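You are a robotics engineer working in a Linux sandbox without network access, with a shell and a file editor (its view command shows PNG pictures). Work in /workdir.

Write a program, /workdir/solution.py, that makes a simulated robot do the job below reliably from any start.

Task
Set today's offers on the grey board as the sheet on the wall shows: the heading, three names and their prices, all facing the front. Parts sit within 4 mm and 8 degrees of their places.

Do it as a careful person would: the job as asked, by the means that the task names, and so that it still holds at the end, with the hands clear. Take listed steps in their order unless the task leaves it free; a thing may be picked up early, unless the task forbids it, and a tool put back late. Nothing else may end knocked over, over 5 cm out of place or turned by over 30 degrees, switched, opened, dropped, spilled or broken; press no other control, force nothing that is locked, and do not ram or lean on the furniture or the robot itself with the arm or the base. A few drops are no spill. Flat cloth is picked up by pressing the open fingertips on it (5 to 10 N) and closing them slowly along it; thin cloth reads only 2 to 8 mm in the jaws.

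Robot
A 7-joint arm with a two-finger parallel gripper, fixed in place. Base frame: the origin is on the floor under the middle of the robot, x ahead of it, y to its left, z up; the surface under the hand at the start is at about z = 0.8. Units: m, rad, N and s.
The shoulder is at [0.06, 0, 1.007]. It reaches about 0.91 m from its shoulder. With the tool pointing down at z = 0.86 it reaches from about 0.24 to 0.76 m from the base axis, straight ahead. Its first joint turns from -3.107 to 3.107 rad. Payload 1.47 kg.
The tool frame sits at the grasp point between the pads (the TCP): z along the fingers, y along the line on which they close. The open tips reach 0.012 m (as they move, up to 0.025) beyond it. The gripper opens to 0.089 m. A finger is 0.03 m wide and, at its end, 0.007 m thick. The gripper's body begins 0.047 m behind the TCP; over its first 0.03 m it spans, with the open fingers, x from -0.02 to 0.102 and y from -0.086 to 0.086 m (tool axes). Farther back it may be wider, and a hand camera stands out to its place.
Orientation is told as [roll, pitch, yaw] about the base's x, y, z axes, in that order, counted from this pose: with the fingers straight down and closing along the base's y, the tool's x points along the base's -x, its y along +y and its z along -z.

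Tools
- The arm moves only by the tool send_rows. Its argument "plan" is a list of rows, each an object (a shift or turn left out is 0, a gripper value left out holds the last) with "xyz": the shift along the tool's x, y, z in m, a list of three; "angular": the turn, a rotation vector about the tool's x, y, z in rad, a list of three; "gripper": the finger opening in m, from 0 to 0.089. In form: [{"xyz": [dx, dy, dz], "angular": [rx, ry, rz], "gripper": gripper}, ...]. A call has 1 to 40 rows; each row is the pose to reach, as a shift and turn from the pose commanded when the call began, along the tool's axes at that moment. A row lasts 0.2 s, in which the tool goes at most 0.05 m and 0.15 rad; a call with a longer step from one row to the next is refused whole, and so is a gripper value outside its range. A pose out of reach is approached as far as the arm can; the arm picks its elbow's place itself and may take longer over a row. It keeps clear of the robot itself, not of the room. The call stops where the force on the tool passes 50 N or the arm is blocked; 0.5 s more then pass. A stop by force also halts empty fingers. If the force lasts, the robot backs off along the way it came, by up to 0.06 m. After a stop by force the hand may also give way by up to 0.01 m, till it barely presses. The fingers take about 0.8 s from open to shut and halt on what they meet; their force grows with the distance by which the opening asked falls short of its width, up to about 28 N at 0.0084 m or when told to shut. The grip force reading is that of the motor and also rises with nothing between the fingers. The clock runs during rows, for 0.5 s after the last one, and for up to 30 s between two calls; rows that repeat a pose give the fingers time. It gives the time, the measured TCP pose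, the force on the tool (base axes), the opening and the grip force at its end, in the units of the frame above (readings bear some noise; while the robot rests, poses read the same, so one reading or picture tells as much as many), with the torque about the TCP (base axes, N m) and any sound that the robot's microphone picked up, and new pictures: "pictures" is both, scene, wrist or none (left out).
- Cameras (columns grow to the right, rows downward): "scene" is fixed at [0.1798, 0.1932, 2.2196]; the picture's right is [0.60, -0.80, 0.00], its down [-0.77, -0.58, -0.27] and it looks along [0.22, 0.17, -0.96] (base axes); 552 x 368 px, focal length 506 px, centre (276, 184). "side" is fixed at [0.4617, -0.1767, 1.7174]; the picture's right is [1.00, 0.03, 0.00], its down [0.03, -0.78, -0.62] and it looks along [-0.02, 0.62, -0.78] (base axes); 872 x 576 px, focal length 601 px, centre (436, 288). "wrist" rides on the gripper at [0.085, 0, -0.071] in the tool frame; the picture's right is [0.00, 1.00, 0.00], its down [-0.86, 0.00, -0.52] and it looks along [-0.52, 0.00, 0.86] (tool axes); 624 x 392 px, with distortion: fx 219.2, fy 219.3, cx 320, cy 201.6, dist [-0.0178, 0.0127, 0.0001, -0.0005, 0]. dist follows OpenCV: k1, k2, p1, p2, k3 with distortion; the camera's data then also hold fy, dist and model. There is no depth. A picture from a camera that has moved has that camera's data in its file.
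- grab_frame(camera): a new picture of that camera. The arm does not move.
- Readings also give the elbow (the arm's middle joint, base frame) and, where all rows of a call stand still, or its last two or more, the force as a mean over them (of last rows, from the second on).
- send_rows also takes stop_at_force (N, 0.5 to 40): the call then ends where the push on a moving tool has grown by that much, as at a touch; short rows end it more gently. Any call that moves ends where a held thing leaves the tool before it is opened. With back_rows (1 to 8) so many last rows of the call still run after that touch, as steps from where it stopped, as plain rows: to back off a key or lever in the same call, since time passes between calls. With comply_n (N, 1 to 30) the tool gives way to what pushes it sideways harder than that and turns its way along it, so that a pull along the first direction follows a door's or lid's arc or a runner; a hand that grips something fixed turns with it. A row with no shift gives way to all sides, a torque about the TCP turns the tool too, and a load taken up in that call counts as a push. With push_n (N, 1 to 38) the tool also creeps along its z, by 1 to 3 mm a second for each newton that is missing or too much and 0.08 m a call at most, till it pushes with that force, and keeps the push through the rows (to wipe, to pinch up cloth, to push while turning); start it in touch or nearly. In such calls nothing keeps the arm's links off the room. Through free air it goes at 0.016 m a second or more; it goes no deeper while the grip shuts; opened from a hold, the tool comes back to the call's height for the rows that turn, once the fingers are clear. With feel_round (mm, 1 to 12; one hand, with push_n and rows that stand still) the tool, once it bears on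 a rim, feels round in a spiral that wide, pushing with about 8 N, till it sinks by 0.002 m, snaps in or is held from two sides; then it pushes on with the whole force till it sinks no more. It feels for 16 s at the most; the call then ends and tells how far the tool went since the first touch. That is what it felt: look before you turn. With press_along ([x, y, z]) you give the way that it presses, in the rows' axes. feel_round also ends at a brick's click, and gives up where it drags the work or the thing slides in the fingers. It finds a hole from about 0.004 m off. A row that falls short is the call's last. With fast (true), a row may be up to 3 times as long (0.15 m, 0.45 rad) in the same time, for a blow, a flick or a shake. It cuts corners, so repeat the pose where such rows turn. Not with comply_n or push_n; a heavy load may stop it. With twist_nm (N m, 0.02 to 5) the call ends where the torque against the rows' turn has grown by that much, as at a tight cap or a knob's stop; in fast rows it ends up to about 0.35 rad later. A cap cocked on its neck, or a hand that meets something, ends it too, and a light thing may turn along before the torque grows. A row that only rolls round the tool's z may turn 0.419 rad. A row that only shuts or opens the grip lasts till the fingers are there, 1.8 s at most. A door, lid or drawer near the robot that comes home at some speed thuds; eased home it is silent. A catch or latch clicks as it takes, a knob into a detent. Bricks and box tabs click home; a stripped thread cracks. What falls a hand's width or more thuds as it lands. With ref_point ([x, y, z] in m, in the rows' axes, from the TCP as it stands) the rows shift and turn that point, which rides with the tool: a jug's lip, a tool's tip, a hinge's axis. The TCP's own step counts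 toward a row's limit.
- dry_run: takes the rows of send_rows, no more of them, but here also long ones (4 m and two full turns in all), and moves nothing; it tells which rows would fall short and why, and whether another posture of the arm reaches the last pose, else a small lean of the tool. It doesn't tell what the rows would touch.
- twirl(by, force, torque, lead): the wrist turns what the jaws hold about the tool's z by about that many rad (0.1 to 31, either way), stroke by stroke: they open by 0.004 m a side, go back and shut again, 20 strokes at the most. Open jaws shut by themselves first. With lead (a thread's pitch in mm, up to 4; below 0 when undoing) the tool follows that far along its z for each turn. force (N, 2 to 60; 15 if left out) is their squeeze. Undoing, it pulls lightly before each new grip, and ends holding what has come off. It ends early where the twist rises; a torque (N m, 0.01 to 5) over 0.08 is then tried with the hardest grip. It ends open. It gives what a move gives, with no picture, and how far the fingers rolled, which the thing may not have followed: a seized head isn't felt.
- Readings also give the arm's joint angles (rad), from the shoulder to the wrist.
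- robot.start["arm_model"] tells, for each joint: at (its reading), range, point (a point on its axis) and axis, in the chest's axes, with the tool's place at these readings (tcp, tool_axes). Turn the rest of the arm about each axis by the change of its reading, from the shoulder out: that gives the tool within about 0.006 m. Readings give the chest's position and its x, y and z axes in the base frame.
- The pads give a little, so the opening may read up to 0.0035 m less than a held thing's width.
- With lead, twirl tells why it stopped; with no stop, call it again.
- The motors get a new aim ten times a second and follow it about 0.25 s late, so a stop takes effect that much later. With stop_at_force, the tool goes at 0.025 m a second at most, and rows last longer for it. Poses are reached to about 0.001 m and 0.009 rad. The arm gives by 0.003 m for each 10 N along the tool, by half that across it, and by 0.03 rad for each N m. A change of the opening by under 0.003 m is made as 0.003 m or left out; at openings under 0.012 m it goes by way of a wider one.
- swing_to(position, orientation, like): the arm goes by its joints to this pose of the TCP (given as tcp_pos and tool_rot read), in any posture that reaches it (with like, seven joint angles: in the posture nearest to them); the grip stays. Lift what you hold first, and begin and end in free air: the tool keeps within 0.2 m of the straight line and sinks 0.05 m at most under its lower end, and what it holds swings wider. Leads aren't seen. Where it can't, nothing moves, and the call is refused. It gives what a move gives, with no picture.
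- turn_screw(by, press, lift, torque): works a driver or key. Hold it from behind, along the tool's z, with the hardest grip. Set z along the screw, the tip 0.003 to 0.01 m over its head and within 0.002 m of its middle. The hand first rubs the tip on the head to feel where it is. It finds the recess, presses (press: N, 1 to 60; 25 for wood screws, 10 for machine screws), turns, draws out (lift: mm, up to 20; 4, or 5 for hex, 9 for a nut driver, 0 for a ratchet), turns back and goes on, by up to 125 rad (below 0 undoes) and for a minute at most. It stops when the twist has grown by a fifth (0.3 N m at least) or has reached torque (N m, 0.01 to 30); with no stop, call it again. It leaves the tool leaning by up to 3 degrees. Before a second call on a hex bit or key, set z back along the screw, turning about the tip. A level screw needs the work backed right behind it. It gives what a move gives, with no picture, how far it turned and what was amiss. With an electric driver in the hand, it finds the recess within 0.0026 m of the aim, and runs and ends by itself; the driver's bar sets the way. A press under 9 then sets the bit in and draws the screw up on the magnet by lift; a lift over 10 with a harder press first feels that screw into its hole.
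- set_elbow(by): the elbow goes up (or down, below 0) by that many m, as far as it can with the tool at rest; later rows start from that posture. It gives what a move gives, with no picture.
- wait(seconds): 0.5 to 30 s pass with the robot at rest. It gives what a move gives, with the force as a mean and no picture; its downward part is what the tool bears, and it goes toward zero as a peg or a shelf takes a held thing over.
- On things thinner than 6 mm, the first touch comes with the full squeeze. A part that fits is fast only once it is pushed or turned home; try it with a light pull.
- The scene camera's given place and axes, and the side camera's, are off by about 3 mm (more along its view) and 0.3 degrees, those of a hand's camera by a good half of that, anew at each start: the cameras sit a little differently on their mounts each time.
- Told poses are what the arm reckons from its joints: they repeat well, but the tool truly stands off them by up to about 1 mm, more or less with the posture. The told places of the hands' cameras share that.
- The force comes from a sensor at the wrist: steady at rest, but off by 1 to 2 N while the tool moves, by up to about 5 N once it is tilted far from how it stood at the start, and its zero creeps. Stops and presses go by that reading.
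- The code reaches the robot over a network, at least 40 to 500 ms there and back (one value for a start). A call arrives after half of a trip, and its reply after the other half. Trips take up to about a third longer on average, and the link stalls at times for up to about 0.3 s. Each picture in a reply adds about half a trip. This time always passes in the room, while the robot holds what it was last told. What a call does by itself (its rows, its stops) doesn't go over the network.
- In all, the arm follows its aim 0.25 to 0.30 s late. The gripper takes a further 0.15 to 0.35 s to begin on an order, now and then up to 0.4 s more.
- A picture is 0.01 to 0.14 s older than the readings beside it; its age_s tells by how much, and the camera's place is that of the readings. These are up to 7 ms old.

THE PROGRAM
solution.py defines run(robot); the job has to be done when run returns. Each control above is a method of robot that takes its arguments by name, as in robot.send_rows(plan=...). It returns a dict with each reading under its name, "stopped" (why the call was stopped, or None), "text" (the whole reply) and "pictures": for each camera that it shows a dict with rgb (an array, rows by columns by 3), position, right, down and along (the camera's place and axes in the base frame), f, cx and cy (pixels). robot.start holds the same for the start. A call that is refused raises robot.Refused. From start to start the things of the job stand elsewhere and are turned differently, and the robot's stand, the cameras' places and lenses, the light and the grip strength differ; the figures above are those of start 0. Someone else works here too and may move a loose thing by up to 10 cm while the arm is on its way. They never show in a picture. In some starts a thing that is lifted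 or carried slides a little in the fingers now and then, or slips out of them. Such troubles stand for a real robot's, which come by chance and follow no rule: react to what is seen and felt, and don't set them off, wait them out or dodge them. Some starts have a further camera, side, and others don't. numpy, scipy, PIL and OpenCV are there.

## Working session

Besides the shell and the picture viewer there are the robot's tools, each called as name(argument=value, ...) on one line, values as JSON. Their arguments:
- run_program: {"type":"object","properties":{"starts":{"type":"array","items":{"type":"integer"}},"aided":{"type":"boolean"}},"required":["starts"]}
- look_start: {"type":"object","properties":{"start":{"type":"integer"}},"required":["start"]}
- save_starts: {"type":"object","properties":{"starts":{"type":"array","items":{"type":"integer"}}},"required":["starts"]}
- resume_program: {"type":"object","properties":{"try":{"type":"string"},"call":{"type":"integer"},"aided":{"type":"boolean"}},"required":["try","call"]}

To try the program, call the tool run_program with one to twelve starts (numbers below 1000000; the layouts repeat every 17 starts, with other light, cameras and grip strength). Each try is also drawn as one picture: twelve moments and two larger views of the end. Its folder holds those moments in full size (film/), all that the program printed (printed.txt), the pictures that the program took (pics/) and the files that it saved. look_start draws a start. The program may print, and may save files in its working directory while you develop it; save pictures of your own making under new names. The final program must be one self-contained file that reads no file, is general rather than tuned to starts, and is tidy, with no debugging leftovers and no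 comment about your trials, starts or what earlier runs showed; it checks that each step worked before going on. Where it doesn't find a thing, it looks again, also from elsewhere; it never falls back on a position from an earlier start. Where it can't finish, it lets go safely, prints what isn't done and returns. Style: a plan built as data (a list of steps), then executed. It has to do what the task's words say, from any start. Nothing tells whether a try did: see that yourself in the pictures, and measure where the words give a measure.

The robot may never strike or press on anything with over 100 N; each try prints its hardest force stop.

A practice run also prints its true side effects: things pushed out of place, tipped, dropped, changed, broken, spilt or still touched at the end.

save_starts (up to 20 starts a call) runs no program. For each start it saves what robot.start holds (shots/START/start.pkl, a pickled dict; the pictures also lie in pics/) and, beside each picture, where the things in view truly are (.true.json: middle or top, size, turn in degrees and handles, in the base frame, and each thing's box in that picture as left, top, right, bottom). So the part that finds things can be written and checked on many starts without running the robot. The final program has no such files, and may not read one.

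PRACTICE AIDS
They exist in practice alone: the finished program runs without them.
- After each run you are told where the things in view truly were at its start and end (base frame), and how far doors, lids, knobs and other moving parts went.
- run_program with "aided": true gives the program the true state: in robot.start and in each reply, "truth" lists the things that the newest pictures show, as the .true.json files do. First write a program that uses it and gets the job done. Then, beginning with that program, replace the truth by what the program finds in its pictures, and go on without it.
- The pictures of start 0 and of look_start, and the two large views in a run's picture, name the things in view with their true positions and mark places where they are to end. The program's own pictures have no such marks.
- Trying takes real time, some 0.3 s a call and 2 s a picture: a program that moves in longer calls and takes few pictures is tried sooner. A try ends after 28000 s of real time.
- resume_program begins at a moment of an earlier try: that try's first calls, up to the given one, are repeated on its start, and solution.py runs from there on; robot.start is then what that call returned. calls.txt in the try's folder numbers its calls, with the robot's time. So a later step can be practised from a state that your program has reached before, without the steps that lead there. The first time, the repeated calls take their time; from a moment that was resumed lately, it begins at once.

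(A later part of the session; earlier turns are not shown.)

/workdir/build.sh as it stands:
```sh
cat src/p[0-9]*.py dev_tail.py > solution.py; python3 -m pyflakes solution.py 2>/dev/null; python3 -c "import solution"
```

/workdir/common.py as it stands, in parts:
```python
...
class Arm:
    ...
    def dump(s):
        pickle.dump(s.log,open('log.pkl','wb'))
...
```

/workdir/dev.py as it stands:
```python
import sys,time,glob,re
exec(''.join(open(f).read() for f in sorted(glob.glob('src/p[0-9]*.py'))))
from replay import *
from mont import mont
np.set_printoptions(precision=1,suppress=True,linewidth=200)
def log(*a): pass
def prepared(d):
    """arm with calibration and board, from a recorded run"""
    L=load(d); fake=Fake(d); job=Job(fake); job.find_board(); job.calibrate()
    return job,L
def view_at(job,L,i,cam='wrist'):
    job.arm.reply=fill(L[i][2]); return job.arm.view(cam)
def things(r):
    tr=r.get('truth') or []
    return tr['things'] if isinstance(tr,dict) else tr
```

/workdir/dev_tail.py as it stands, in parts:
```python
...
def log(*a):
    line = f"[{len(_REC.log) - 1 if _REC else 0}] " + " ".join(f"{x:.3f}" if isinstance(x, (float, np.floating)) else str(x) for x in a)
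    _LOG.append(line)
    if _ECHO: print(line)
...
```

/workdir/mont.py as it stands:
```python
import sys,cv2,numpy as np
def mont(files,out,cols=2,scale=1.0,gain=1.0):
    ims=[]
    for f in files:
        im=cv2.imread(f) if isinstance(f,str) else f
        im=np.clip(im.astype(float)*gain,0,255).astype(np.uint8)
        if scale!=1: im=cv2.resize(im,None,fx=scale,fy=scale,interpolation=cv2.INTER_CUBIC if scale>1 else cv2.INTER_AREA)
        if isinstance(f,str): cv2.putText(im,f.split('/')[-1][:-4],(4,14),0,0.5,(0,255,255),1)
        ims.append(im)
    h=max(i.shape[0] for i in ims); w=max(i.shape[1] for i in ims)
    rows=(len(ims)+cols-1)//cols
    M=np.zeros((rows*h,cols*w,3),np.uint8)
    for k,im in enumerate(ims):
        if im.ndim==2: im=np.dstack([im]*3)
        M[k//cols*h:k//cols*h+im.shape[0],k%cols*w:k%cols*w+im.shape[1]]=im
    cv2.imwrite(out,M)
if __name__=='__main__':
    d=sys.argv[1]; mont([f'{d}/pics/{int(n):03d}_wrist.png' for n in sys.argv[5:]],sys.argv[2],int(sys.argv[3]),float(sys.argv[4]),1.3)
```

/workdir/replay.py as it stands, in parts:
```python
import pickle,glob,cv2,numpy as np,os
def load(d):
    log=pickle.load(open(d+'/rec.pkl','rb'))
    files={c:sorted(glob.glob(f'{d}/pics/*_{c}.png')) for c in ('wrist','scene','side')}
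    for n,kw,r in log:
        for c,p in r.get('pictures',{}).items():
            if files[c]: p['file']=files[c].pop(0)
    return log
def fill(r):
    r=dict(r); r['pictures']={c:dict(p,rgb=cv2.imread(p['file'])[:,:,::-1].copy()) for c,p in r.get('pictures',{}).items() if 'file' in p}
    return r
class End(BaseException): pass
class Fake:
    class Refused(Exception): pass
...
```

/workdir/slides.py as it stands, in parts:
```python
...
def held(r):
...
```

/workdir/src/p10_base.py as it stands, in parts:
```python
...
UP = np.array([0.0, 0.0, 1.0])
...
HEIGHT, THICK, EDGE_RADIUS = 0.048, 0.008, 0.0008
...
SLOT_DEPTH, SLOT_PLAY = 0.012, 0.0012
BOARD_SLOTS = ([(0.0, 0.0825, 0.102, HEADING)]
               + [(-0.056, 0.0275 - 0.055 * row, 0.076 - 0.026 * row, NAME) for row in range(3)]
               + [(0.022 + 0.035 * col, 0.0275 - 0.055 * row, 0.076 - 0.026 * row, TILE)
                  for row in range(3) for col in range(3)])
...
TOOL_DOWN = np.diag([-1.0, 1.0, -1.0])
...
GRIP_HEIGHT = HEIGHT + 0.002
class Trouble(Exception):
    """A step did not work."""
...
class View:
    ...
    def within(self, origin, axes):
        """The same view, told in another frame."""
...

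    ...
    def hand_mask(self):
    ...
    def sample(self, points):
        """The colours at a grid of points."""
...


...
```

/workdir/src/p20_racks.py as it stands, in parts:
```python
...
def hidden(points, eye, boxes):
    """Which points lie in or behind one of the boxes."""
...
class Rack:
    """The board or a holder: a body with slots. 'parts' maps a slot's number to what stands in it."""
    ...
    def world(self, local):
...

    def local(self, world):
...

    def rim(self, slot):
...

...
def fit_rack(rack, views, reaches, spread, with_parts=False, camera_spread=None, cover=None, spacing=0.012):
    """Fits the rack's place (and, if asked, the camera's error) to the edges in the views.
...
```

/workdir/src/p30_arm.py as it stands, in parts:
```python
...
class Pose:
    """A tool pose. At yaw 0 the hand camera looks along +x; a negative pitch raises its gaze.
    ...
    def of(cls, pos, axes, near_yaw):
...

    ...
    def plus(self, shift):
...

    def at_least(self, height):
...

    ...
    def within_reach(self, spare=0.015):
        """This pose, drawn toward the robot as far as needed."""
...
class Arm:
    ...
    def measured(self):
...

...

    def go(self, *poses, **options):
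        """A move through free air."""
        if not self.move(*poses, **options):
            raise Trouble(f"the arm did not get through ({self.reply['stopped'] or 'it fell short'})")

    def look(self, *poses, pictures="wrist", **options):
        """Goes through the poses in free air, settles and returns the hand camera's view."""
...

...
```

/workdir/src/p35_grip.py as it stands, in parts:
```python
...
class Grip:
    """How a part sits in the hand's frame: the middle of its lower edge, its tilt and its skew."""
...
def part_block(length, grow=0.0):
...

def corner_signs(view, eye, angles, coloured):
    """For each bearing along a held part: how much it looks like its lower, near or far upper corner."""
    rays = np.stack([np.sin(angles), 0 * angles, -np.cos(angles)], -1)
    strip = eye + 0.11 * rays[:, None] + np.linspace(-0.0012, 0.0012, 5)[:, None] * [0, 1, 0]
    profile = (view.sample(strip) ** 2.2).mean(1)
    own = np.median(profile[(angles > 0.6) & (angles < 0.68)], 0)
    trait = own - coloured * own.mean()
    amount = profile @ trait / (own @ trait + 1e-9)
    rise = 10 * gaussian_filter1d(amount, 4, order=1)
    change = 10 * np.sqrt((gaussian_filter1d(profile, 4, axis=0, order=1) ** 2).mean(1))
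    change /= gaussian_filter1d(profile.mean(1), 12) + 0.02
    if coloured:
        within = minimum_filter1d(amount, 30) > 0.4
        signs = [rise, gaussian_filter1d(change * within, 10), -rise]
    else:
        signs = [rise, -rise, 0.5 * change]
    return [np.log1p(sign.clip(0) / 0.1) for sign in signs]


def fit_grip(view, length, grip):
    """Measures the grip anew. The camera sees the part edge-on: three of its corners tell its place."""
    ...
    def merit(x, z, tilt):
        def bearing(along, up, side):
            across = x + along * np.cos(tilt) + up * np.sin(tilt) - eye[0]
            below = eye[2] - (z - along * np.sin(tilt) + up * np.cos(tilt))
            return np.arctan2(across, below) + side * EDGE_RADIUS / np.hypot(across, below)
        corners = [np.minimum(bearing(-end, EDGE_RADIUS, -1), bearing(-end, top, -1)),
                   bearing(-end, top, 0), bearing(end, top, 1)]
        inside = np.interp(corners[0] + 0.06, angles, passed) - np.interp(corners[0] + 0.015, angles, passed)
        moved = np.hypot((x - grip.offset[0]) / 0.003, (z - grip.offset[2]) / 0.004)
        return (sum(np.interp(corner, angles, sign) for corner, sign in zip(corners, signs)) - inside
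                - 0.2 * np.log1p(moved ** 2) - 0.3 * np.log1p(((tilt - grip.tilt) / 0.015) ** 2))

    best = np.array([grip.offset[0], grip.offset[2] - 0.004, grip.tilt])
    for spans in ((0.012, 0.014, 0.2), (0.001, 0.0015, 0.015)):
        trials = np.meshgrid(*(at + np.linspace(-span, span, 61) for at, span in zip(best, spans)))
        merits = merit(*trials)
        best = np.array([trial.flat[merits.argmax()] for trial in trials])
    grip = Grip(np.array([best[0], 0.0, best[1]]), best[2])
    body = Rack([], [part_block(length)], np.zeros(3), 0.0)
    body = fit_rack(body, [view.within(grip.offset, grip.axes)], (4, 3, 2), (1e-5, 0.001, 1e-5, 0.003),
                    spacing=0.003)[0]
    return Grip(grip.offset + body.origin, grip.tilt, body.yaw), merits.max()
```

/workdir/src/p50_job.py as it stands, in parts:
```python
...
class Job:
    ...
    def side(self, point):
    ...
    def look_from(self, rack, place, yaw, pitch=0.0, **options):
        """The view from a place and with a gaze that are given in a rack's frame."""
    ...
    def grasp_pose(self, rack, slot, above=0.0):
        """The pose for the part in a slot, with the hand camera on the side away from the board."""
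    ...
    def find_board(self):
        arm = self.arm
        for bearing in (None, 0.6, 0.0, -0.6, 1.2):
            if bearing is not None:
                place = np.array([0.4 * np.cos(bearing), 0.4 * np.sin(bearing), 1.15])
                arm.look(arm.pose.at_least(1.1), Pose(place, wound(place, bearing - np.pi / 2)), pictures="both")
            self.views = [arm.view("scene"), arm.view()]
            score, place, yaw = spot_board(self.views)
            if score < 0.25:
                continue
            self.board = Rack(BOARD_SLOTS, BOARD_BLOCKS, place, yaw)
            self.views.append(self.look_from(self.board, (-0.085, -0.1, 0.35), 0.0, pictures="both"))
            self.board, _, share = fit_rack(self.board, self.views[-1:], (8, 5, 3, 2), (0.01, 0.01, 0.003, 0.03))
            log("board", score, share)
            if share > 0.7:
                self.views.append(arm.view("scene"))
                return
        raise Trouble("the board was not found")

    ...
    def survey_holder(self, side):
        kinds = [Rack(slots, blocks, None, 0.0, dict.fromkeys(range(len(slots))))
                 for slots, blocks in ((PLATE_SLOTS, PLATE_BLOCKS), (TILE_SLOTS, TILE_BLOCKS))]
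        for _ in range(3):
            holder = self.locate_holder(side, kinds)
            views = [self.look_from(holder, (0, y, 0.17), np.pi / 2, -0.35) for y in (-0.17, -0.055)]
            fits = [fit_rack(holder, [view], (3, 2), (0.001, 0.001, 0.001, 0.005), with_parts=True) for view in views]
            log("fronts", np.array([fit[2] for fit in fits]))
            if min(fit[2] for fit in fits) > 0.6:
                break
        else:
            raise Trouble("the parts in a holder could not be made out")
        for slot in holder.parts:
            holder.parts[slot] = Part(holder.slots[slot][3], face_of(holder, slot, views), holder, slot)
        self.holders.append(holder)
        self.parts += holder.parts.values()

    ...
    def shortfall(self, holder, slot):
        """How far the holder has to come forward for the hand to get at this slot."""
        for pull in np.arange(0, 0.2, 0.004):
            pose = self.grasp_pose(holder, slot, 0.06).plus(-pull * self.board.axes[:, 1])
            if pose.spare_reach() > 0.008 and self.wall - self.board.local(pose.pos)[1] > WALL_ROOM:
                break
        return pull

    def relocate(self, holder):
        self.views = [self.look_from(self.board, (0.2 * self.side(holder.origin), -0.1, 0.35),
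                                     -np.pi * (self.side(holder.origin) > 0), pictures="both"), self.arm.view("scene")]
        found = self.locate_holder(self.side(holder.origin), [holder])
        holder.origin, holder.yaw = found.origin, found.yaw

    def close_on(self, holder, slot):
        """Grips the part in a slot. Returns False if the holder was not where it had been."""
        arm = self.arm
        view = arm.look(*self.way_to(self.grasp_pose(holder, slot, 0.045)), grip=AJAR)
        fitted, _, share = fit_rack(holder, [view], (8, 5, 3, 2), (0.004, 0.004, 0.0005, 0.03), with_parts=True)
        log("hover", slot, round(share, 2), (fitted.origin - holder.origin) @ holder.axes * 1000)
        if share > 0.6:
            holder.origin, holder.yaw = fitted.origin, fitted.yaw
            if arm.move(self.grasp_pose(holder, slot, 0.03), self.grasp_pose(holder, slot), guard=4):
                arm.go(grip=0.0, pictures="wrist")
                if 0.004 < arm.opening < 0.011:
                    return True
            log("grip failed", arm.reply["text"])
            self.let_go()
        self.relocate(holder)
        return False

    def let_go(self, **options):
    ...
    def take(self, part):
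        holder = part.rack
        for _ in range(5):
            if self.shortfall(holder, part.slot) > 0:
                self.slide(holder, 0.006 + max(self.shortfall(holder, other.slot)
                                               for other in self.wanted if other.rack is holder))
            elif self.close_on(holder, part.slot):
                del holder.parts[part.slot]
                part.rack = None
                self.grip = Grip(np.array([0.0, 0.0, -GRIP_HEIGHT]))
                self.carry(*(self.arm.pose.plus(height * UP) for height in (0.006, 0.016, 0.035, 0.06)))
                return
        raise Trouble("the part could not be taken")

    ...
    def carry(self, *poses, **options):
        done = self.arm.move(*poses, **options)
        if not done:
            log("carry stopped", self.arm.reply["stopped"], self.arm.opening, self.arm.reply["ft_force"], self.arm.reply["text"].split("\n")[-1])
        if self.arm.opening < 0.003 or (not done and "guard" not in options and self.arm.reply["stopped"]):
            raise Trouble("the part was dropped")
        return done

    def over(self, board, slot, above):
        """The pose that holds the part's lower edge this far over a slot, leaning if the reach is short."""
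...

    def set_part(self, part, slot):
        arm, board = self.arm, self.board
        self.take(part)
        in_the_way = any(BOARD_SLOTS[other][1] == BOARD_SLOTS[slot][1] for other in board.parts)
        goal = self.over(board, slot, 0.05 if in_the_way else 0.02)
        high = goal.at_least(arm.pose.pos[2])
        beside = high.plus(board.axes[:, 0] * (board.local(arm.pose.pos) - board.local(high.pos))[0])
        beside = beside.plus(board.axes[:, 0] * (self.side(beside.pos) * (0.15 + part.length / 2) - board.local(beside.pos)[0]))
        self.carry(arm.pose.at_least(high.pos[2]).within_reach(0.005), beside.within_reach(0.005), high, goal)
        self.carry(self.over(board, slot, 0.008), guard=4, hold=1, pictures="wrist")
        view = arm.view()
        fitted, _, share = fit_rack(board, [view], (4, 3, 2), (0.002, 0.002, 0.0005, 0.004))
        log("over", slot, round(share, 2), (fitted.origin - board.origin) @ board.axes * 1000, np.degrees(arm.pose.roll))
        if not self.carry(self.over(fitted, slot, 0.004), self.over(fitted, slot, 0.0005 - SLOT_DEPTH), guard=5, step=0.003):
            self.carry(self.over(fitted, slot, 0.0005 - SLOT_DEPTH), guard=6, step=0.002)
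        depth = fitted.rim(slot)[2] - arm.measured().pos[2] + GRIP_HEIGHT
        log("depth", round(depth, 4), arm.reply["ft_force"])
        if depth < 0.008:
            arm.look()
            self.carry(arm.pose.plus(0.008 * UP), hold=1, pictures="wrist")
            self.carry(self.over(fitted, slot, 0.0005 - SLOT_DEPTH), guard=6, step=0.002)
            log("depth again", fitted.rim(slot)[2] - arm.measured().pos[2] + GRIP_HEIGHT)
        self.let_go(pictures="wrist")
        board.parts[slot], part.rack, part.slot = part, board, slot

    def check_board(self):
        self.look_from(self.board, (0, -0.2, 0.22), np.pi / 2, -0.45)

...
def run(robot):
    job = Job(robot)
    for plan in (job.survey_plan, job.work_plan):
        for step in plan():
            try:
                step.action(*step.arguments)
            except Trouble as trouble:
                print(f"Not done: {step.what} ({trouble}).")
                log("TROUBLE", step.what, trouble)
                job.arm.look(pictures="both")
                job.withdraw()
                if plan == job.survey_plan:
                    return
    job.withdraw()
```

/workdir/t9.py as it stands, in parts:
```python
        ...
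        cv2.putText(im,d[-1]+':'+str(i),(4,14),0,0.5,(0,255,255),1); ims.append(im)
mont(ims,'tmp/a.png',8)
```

```bash
cd /workdir; cat > t10.py <<'E'
from dev import *
import pickle
from slides import held
D=[]
for d in sorted(glob.glob('runs/00[78]_*')):
    job,L=prepared(d)
    tb=[t for n,k,r in L for t in things(r) if t['name']=='offers board'][0]
    TB=Rack([],[],np.array(tb['centre'][:2]+[0.8]),np.radians(-45))
    for i,(n,k,r) in enumerate(L):
        if 'wrist' in r.get('pictures',{}) and 0.004<r['opening']<0.012 and abs(job.board.local(r['tcp_pos'])[0])<0.12:
            t,off=held(r); v=view_at(job,L,i)
            F=v.hand[1]@TOOL_DOWN; foot=v.hand[0]-F[:,2]*0.05; A=F; length=t['size'][0]
            cover=lambda pts,view: hidden((pts-foot)@A,(view.pos-foot)@A,[part_block(length,0.004)])
            b,_,sh=fit_rack(job.board,[v],(4,3,2),(0.002,0.002,0.001,0.004),cover=cover)
            true_off=(b.world(TB.local(t['centre']))-0.024*UP-v.hand[0])@F
            v.hand_mask(); v.rgb=v.rgb.astype(np.float16)
            D.append((d[-8:],i,length,v,true_off))
pickle.dump(D,open('tmp/hand.pkl','wb'))
E
python3 t10.py; cat > t11.py <<'E'
from dev import *
import pickle
D=pickle.load(open('tmp/hand.pkl','rb'))
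img=np.full((900,1500,3),255,np.uint8)
T=[x for x in D if x[2]==0.03]
for n,(d,i,length,v,off) in enumerate(T[::5][:18]):
    v.rgb=v.rgb.astype(np.float32)
    view=v.within(v.hand[0],v.hand[1]@TOOL_DOWN); eye=view.pos*[1,0,1]; angles=np.arange(0.42,1.02,0.001)
    rays=np.stack([np.sin(angles),0*angles,-np.cos(angles)],-1)
    strip=eye+0.11*rays[:,None]+np.linspace(-0.0012,0.0012,5)[:,None]*[0,1,0]
    p=(view.sample(strip)**2.2).mean((1,2)); p/=np.median(p[(angles>0.6)&(angles<0.68)])
    ox,oy=(n%3)*500,(n//3)*150
    cv2.polylines(img,[np.stack([ox+(angles-0.42)*800,oy+145-p.clip(0,1.6)*88],-1).astype(np.int32)],False,(0,0,0))
    r=EDGE_RADIUS
    for al,up,s in ((-0.015+r,r,-1),(-0.015+r,0.048-r,0),(0.015-r,0.048-r,1)):
        a=off[0]+al-eye[0]; b=eye[2]-off[2]-up; x=int(ox+(np.arctan2(a,b)+s*r/np.hypot(a,b)-0.42)*800); cv2.line(img,(x,oy),(x,oy+145),(0,0,255))
    cv2.putText(img,f'{d} {i}',(ox+150,oy+14),0,0.45,(255,0,0))
cv2.imwrite('tmp/a.png',img)
E
python3 t11.py
```

```text
(no output)
```

View /workdir/tmp/a.png

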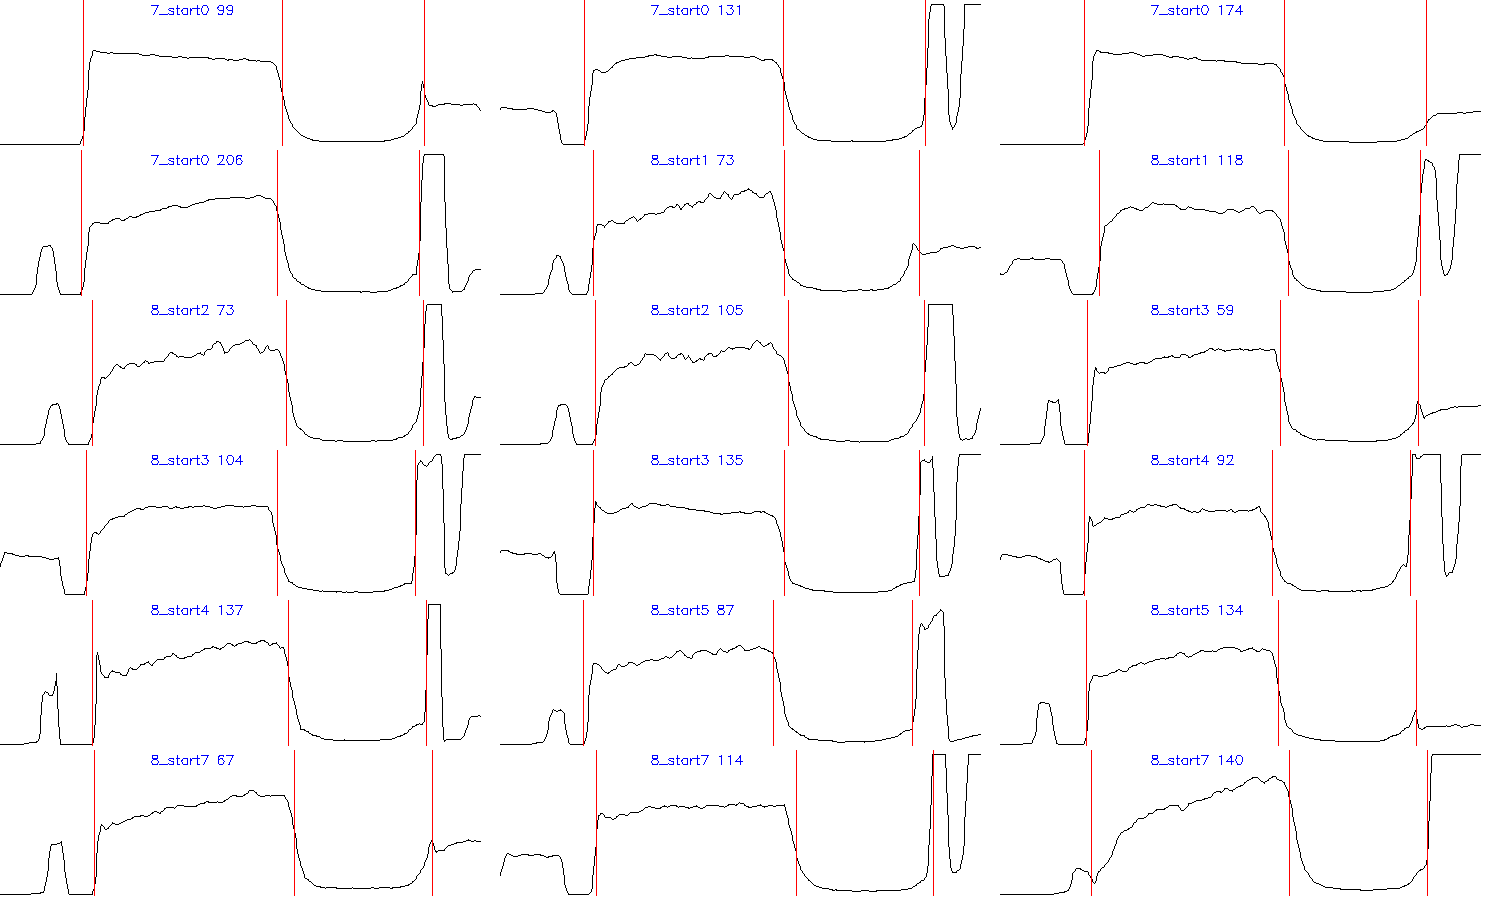

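```bash
cd /workdir; python3 - <<'E'
s=open('src/p35_grip.py').read()
s=s.replace('''        signs = [rise, -rise, 0.5 * change]
''','''        signs = [10 * gaussian_filter1d(np.sqrt(amount.clip(0)), 4, order=1), -rise, 0.5 * change]
''')
s=s.replace('''        moved = np.hypot((x - grip.offset[0]) / 0.003, (z - grip.offset[2]) / 0.004)
        return (sum(np.interp(corner, angles, sign) for corner, sign in zip(corners, signs)) - inside
                - 0.2 * np.log1p(moved ** 2) - 0.3 * np.log1p(((tilt - grip.tilt) / 0.015) ** 2))
''','''        changes = (x - grip.offset[0]) / 0.0012, (z - grip.offset[2]) / 0.0007, (tilt - grip.tilt) / 0.012
        return (sum(np.interp(corner, angles, sign) for corner, sign in zip(corners, signs)) - inside
                - 0.2 * sum(np.log1p(change ** 2) for change in changes))
''')
s=s.replace("np.minimum(bearing(-end, EDGE_RADIUS, -1), bearing(-end, top, -1))","np.minimum(bearing(-end, EDGE_RADIUS + DARK, -1), bearing(-end, top, -1))")
s="\nDARK=0.0\n"+s
open('src/p35_grip.py','w').write(s)
E
cat > t12.py <<'E'
from dev import *
import dev,pickle
D=pickle.load(open('tmp/hand.pkl','rb'))
np.set_printoptions(precision=2)
for x in D: x[3].rgb=x[3].rgb.astype(np.float32)
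T=np.array([x[4]-[0,0,-0.05] for x in D if x[2]==0.03])*1000; T=T[T[:,2]>-2]; print('true tile offsets',T.mean(0),T.std(0))
for dark in (0,0.0006):
    dev.DARK=dark; E=[]
    for d,i,length,v,off in D:
        g,m=fit_grip(v,length,Grip(np.array([0,0,-GRIP_HEIGHT])))
        e=(g.offset-off)*1000; E.append((length,*e,np.degrees(g.tilt)))
        if np.abs(e).max()>1.8 or off[2]<-0.0525: print(d,i,length,e,(off-[0,0,-0.05])*1000,np.degrees(g.tilt).round(1),round(m,1))
    E=np.array(E)
    for l in (0.16,0.11,0.03): e=E[E[:,0]==l,1:]; print(l,len(e),np.median(e,0),1.48*np.median(np.abs(e-np.median(e,0)),0))
E
python3 t12.py
```

```text
true tile offsets [ 0.04  0.3  -0.17] [0.8  0.49 0.76]
7_start0 221 0.03 [ 0.81 -0.07 -1.87] [-1.74  0.46  1.65] 0.3 5.1
7_start0 224 0.03 [ 2.32  0.27 -2.73] [-2.12  0.19  2.14] 0.0 3.8
7_start0 225 0.03 [ 2.05  0.34 -2.23] [-1.92  0.19  1.69] 0.0 3.8
8_start1 136 0.03 [-0.77 -0.03  1.94] [ 0.47  0.08 -2.35] 0.1 5.5
8_start2 114 0.03 [-0.48  0.88  0.32] [ 0.25 -0.83 -4.01] 0.1 4.7
8_start4 23 0.16 [0.38 1.04 0.35] [-0.64 -0.84 -5.12] 0.2 5.0
8_start4 26 0.16 [ 1.38  0.85 -1.39] [-0.08 -0.64 -5.09] -0.6 4.2
8_start4 27 0.16 [ 0.23  1.17 -0.07] [-0.26 -0.91 -5.18] 0.0 4.5
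8_start4 92 0.03 [ 0.   -0.26  0.04] [ 0.3   0.46 -3.38] -0.1 5.0
8_start4 101 0.03 [ 0.04 -0.72  0.51] [ 0.02  0.98 -3.21] -0.0 4.5
8_start5 86 0.03 [ 2.23  0.29 -1.48] [-0.73  0.13  0.95] -0.2 3.6
8_start5 156 0.03 [-1.76  0.46  0.94] [ 1.56 -0.08 -3.14] 0.1 4.8
0.16 12 [0.09 0.43 0.27 0.  ] [0.37 0.63 0.43 0.08]
0.11 31 [ 0.07 -0.09 -0.23 -0.03] [0.43 0.51 0.35 0.13]
0.03 88 [ 0.13 -0.11  0.07  0.  ] [0.69 0.57 0.7  0.13]
7_start0 221 0.03 [ 0.54 -0.07 -1.82] [-1.74  0.46  1.65] 0.4 5.0
7_start0 224 0.03 [ 2.19  0.27 -2.63] [-2.12  0.19  2.14] 0.0 3.9
7_start0 225 0.03 [ 1.99  0.34 -2.18] [-1.92  0.19  1.69] 0.0 3.9
8_start1 136 0.03 [-1.   -0.04  1.99] [ 0.47  0.08 -2.35] 0.2 5.5
8_start2 114 0.03 [-0.81  0.87  0.52] [ 0.25 -0.83 -4.01] 0.2 4.7
8_start2 141 0.03 [-2.    0.65  0.51] [ 1.7  -0.66 -0.78] -0.1 5.7
8_start4 23 0.16 [0.38 1.04 0.35] [-0.64 -0.84 -5.12] 0.2 5.0
8_start4 26 0.16 [ 1.38  0.85 -1.44] [-0.08 -0.64 -5.09] -0.6 4.2
8_start4 27 0.16 [ 0.23  1.17 -0.07] [-0.26 -0.91 -5.18] 0.0 4.5
8_start4 92 0.03 [-0.33 -0.28  0.26] [ 0.3   0.46 -3.38] 0.0 5.1
8_start4 101 0.03 [-0.42 -0.76  0.83] [ 0.02  0.98 -3.21] 0.0 4.6
8_start5 86 0.03 [ 1.86  0.3  -1.27] [-0.73  0.13  0.95] -0.1 3.8
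8_start5 156 0.03 [-2.09  0.46  1.17] [ 1.56 -0.08 -3.14] 0.2 4.8
0.16 12 [0.05 0.43 0.27 0.01] [0.39 0.63 0.46 0.08]
0.11 31 [-0.01 -0.09 -0.2  -0.04] [0.4  0.5  0.34 0.14]
0.03 88 [-0.12 -0.12  0.2   0.09] [0.63 0.57 0.68 0.13]
```

```bash
cd /workdir; python3 - <<'E'
s=open('src/p35_grip.py').read()
s=s.replace("\nDARK=0.0\n","").replace("EDGE_RADIUS + DARK","EDGE_RADIUS + 0.0003").replace(", body.yaw), merits.max()",", body.yaw)")
open('src/p35_grip.py','w').write(s)

s=open('src/p30_arm.py').read()
s=s.replace('''    def go(self, *poses, **options):''','''    def feel_round(self):
        """Presses along the tool and feels round in a small spiral till the held part sinks."""
        self.reply = self.robot.send_rows(plan=[{"xyz": [0, 0, 0]}] * 3, push_n=8, feel_round=3, pictures="none")
        self.settle()

    def settle(self):
        """Takes the commanded pose anew from the readings."""
        self.pose = self.measured()

    def go(self, *poses, **options):''')
open('src/p30_arm.py','w').write(s)

s=open('src/p50_job.py').read()
s=s.replace('''            fits = [fit_rack(holder, [view], (3, 2), (0.001, 0.001, 0.001, 0.005), with_parts=True) for view in views]
            log("fronts", np.array([fit[2] for fit in fits]))
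            if min(fit[2] for fit in fits) > 0.6:
                break''','''            holder, _, share = fit_rack(holder, views + self.views[:1], (3, 2), (0.001, 0.001, 0.001, 0.005), with_parts=True)
            log("fronts", share, holder.origin[2] * 1000)
            if share > 0.8:
                break''')
s=s.replace('''            if share > 0.7:
                return holder
''','''            if share > 0.7:
                self.views = views + self.views
                return holder
''')
s=s.replace("(0.004, 0.004, 0.0005, 0.03), with_parts=True)","(0.004, 0.004, 0.00005, 0.03), with_parts=True)")
s=s.replace("holder.origin, holder.yaw = found.origin, found.yaw","holder.origin[:2], holder.yaw = found.origin[:2], found.yaw")
s=s.replace("(0.006, 0.016, 0.035, 0.06)","(0.006, 0.016, 0.035, 0.064)").replace("self.grasp_pose(holder, slot, 0.06)","self.grasp_pose(holder, slot, 0.064)")
s=s.replace('''arm.go(grip=0.0, pictures="wrist")''','''arm.go(grip=0.0)''')
i=s.index('    def set_part'); j=s.index('    def check_board')
s=s[:i]+'''    def held_place(self):
        """The middle of the held part's lower edge and the part's axes."""
        pose = self.arm.measured()
        return pose.pos + pose.frame @ self.grip.offset, pose.frame @ self.grip.axes

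    def bring(self, part, slot):
        """Carries the held part to beside the board and along its step to over the slot."""
        arm, board = self.arm, self.board
        in_the_way = any(BOARD_SLOTS[other][1] == BOARD_SLOTS[slot][1] for other in board.parts)
        goal = self.over(board, slot, 0.052 if in_the_way else 0.022)
        high = goal.at_least(arm.pose.pos[2])
        aside = self.side(arm.pose.pos) * (0.15 + part.length / 2) - BOARD_SLOTS[slot][0]
        self.carry(arm.pose.at_least(high.pos[2]).within_reach(0.005),
                   high.plus(aside * board.axes[:, 0]).within_reach(0.005), high, goal)

    def insert(self, part, slot):
        arm = self.arm
        for _ in range(5):
            if not self.carry(self.over(self.board, slot, 0.009), guard=4, hold=1, pictures="wrist"):
                self.carry(arm.pose.plus(0.008 * UP), hold=2, pictures="wrist")
            view = arm.view()
            arm.pose = Pose.of(*view.hand[:2], arm.pose.yaw)
            self.grip = fit_grip(view, part.length, self.grip)
            foot, axes = self.held_place()
            board, _, share = fit_rack(self.board, [view], (4, 3, 2), (0.002, 0.002, 0.0001, 0.004), cover=lambda points, view: hidden(
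                (points - foot) @ axes, (view.pos - foot) @ axes, [part_block(part.length, 0.002)]))
            log("over", slot, share, (board.origin - self.board.origin) @ board.axes * 1000, "grip",
                (self.grip.offset + GRIP_HEIGHT * UP) * 1000, np.degrees([self.grip.tilt, self.grip.skew, arm.pose.roll]))

            def depth():
                return board.rim(slot)[2] - self.held_place()[0][2]
            home = self.over(board, slot, -SLOT_DEPTH - 0.002)
            self.carry(self.over(board, slot, 0.004), home, guard=5, step=0.003)
            log("depth", depth() * 1000, arm.reply["ft_force"])
            if depth() < 0.008:
                self.carry(home, guard=7, step=0.002)
                log("depth 2", depth() * 1000, arm.reply["ft_force"])
            if depth() < 0.008:
                before = arm.pose.pos
                arm.feel_round()
                log("felt", depth() * 1000, (arm.pose.pos - before) @ board.axes * 1000, arm.reply["ft_force"], arm.reply["text"].split("\\n")[-1])
            if depth() > 0.008:
                return
            self.carry(arm.pose.plus(0.01 * UP))
        raise Trouble("the part does not go into its slot")

    def set_part(self, part, slot):
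        self.take(part)
        self.bring(part, slot)
        self.insert(part, slot)
        self.let_go(pictures="wrist")
        self.board.parts[slot], part.rack, part.slot = part, self.board, slot

'''+s[j:]
s=s.replace('''        if not done:
            log("carry stopped", self.arm.reply["stopped"], self.arm.opening, self.arm.reply["ft_force"], self.arm.reply["text"].split("\\n")[-1])
''','''        if not done and "changed by as much" not in (self.arm.reply["stopped"] or ""):
            log("carry stopped", self.arm.opening, self.arm.reply["ft_force"], self.arm.reply["text"].split("\\n")[-3:])
''')
s=s.replace('''                job.arm.look(pictures="both")
''','''                job.arm.look(pictures="both")
                if job.grip:
                    spot = Rack([], [], job.arm.pose.pos * [1, 1, 0] + 0.8 * UP, job.board.yaw)
                    job.grip = None
                    job.look_from(spot, (-0.07, -0.03, 0.28), 0.0)
                    job.look_from(spot, (0.07, -0.03, 0.28), -np.pi)
                    job.look_from(spot, (0.0, -0.16, 0.24), np.pi / 2, -0.3)
''')
open('src/p50_job.py','w').write(s)
E
sh build.sh
```

```text
(no output)
```

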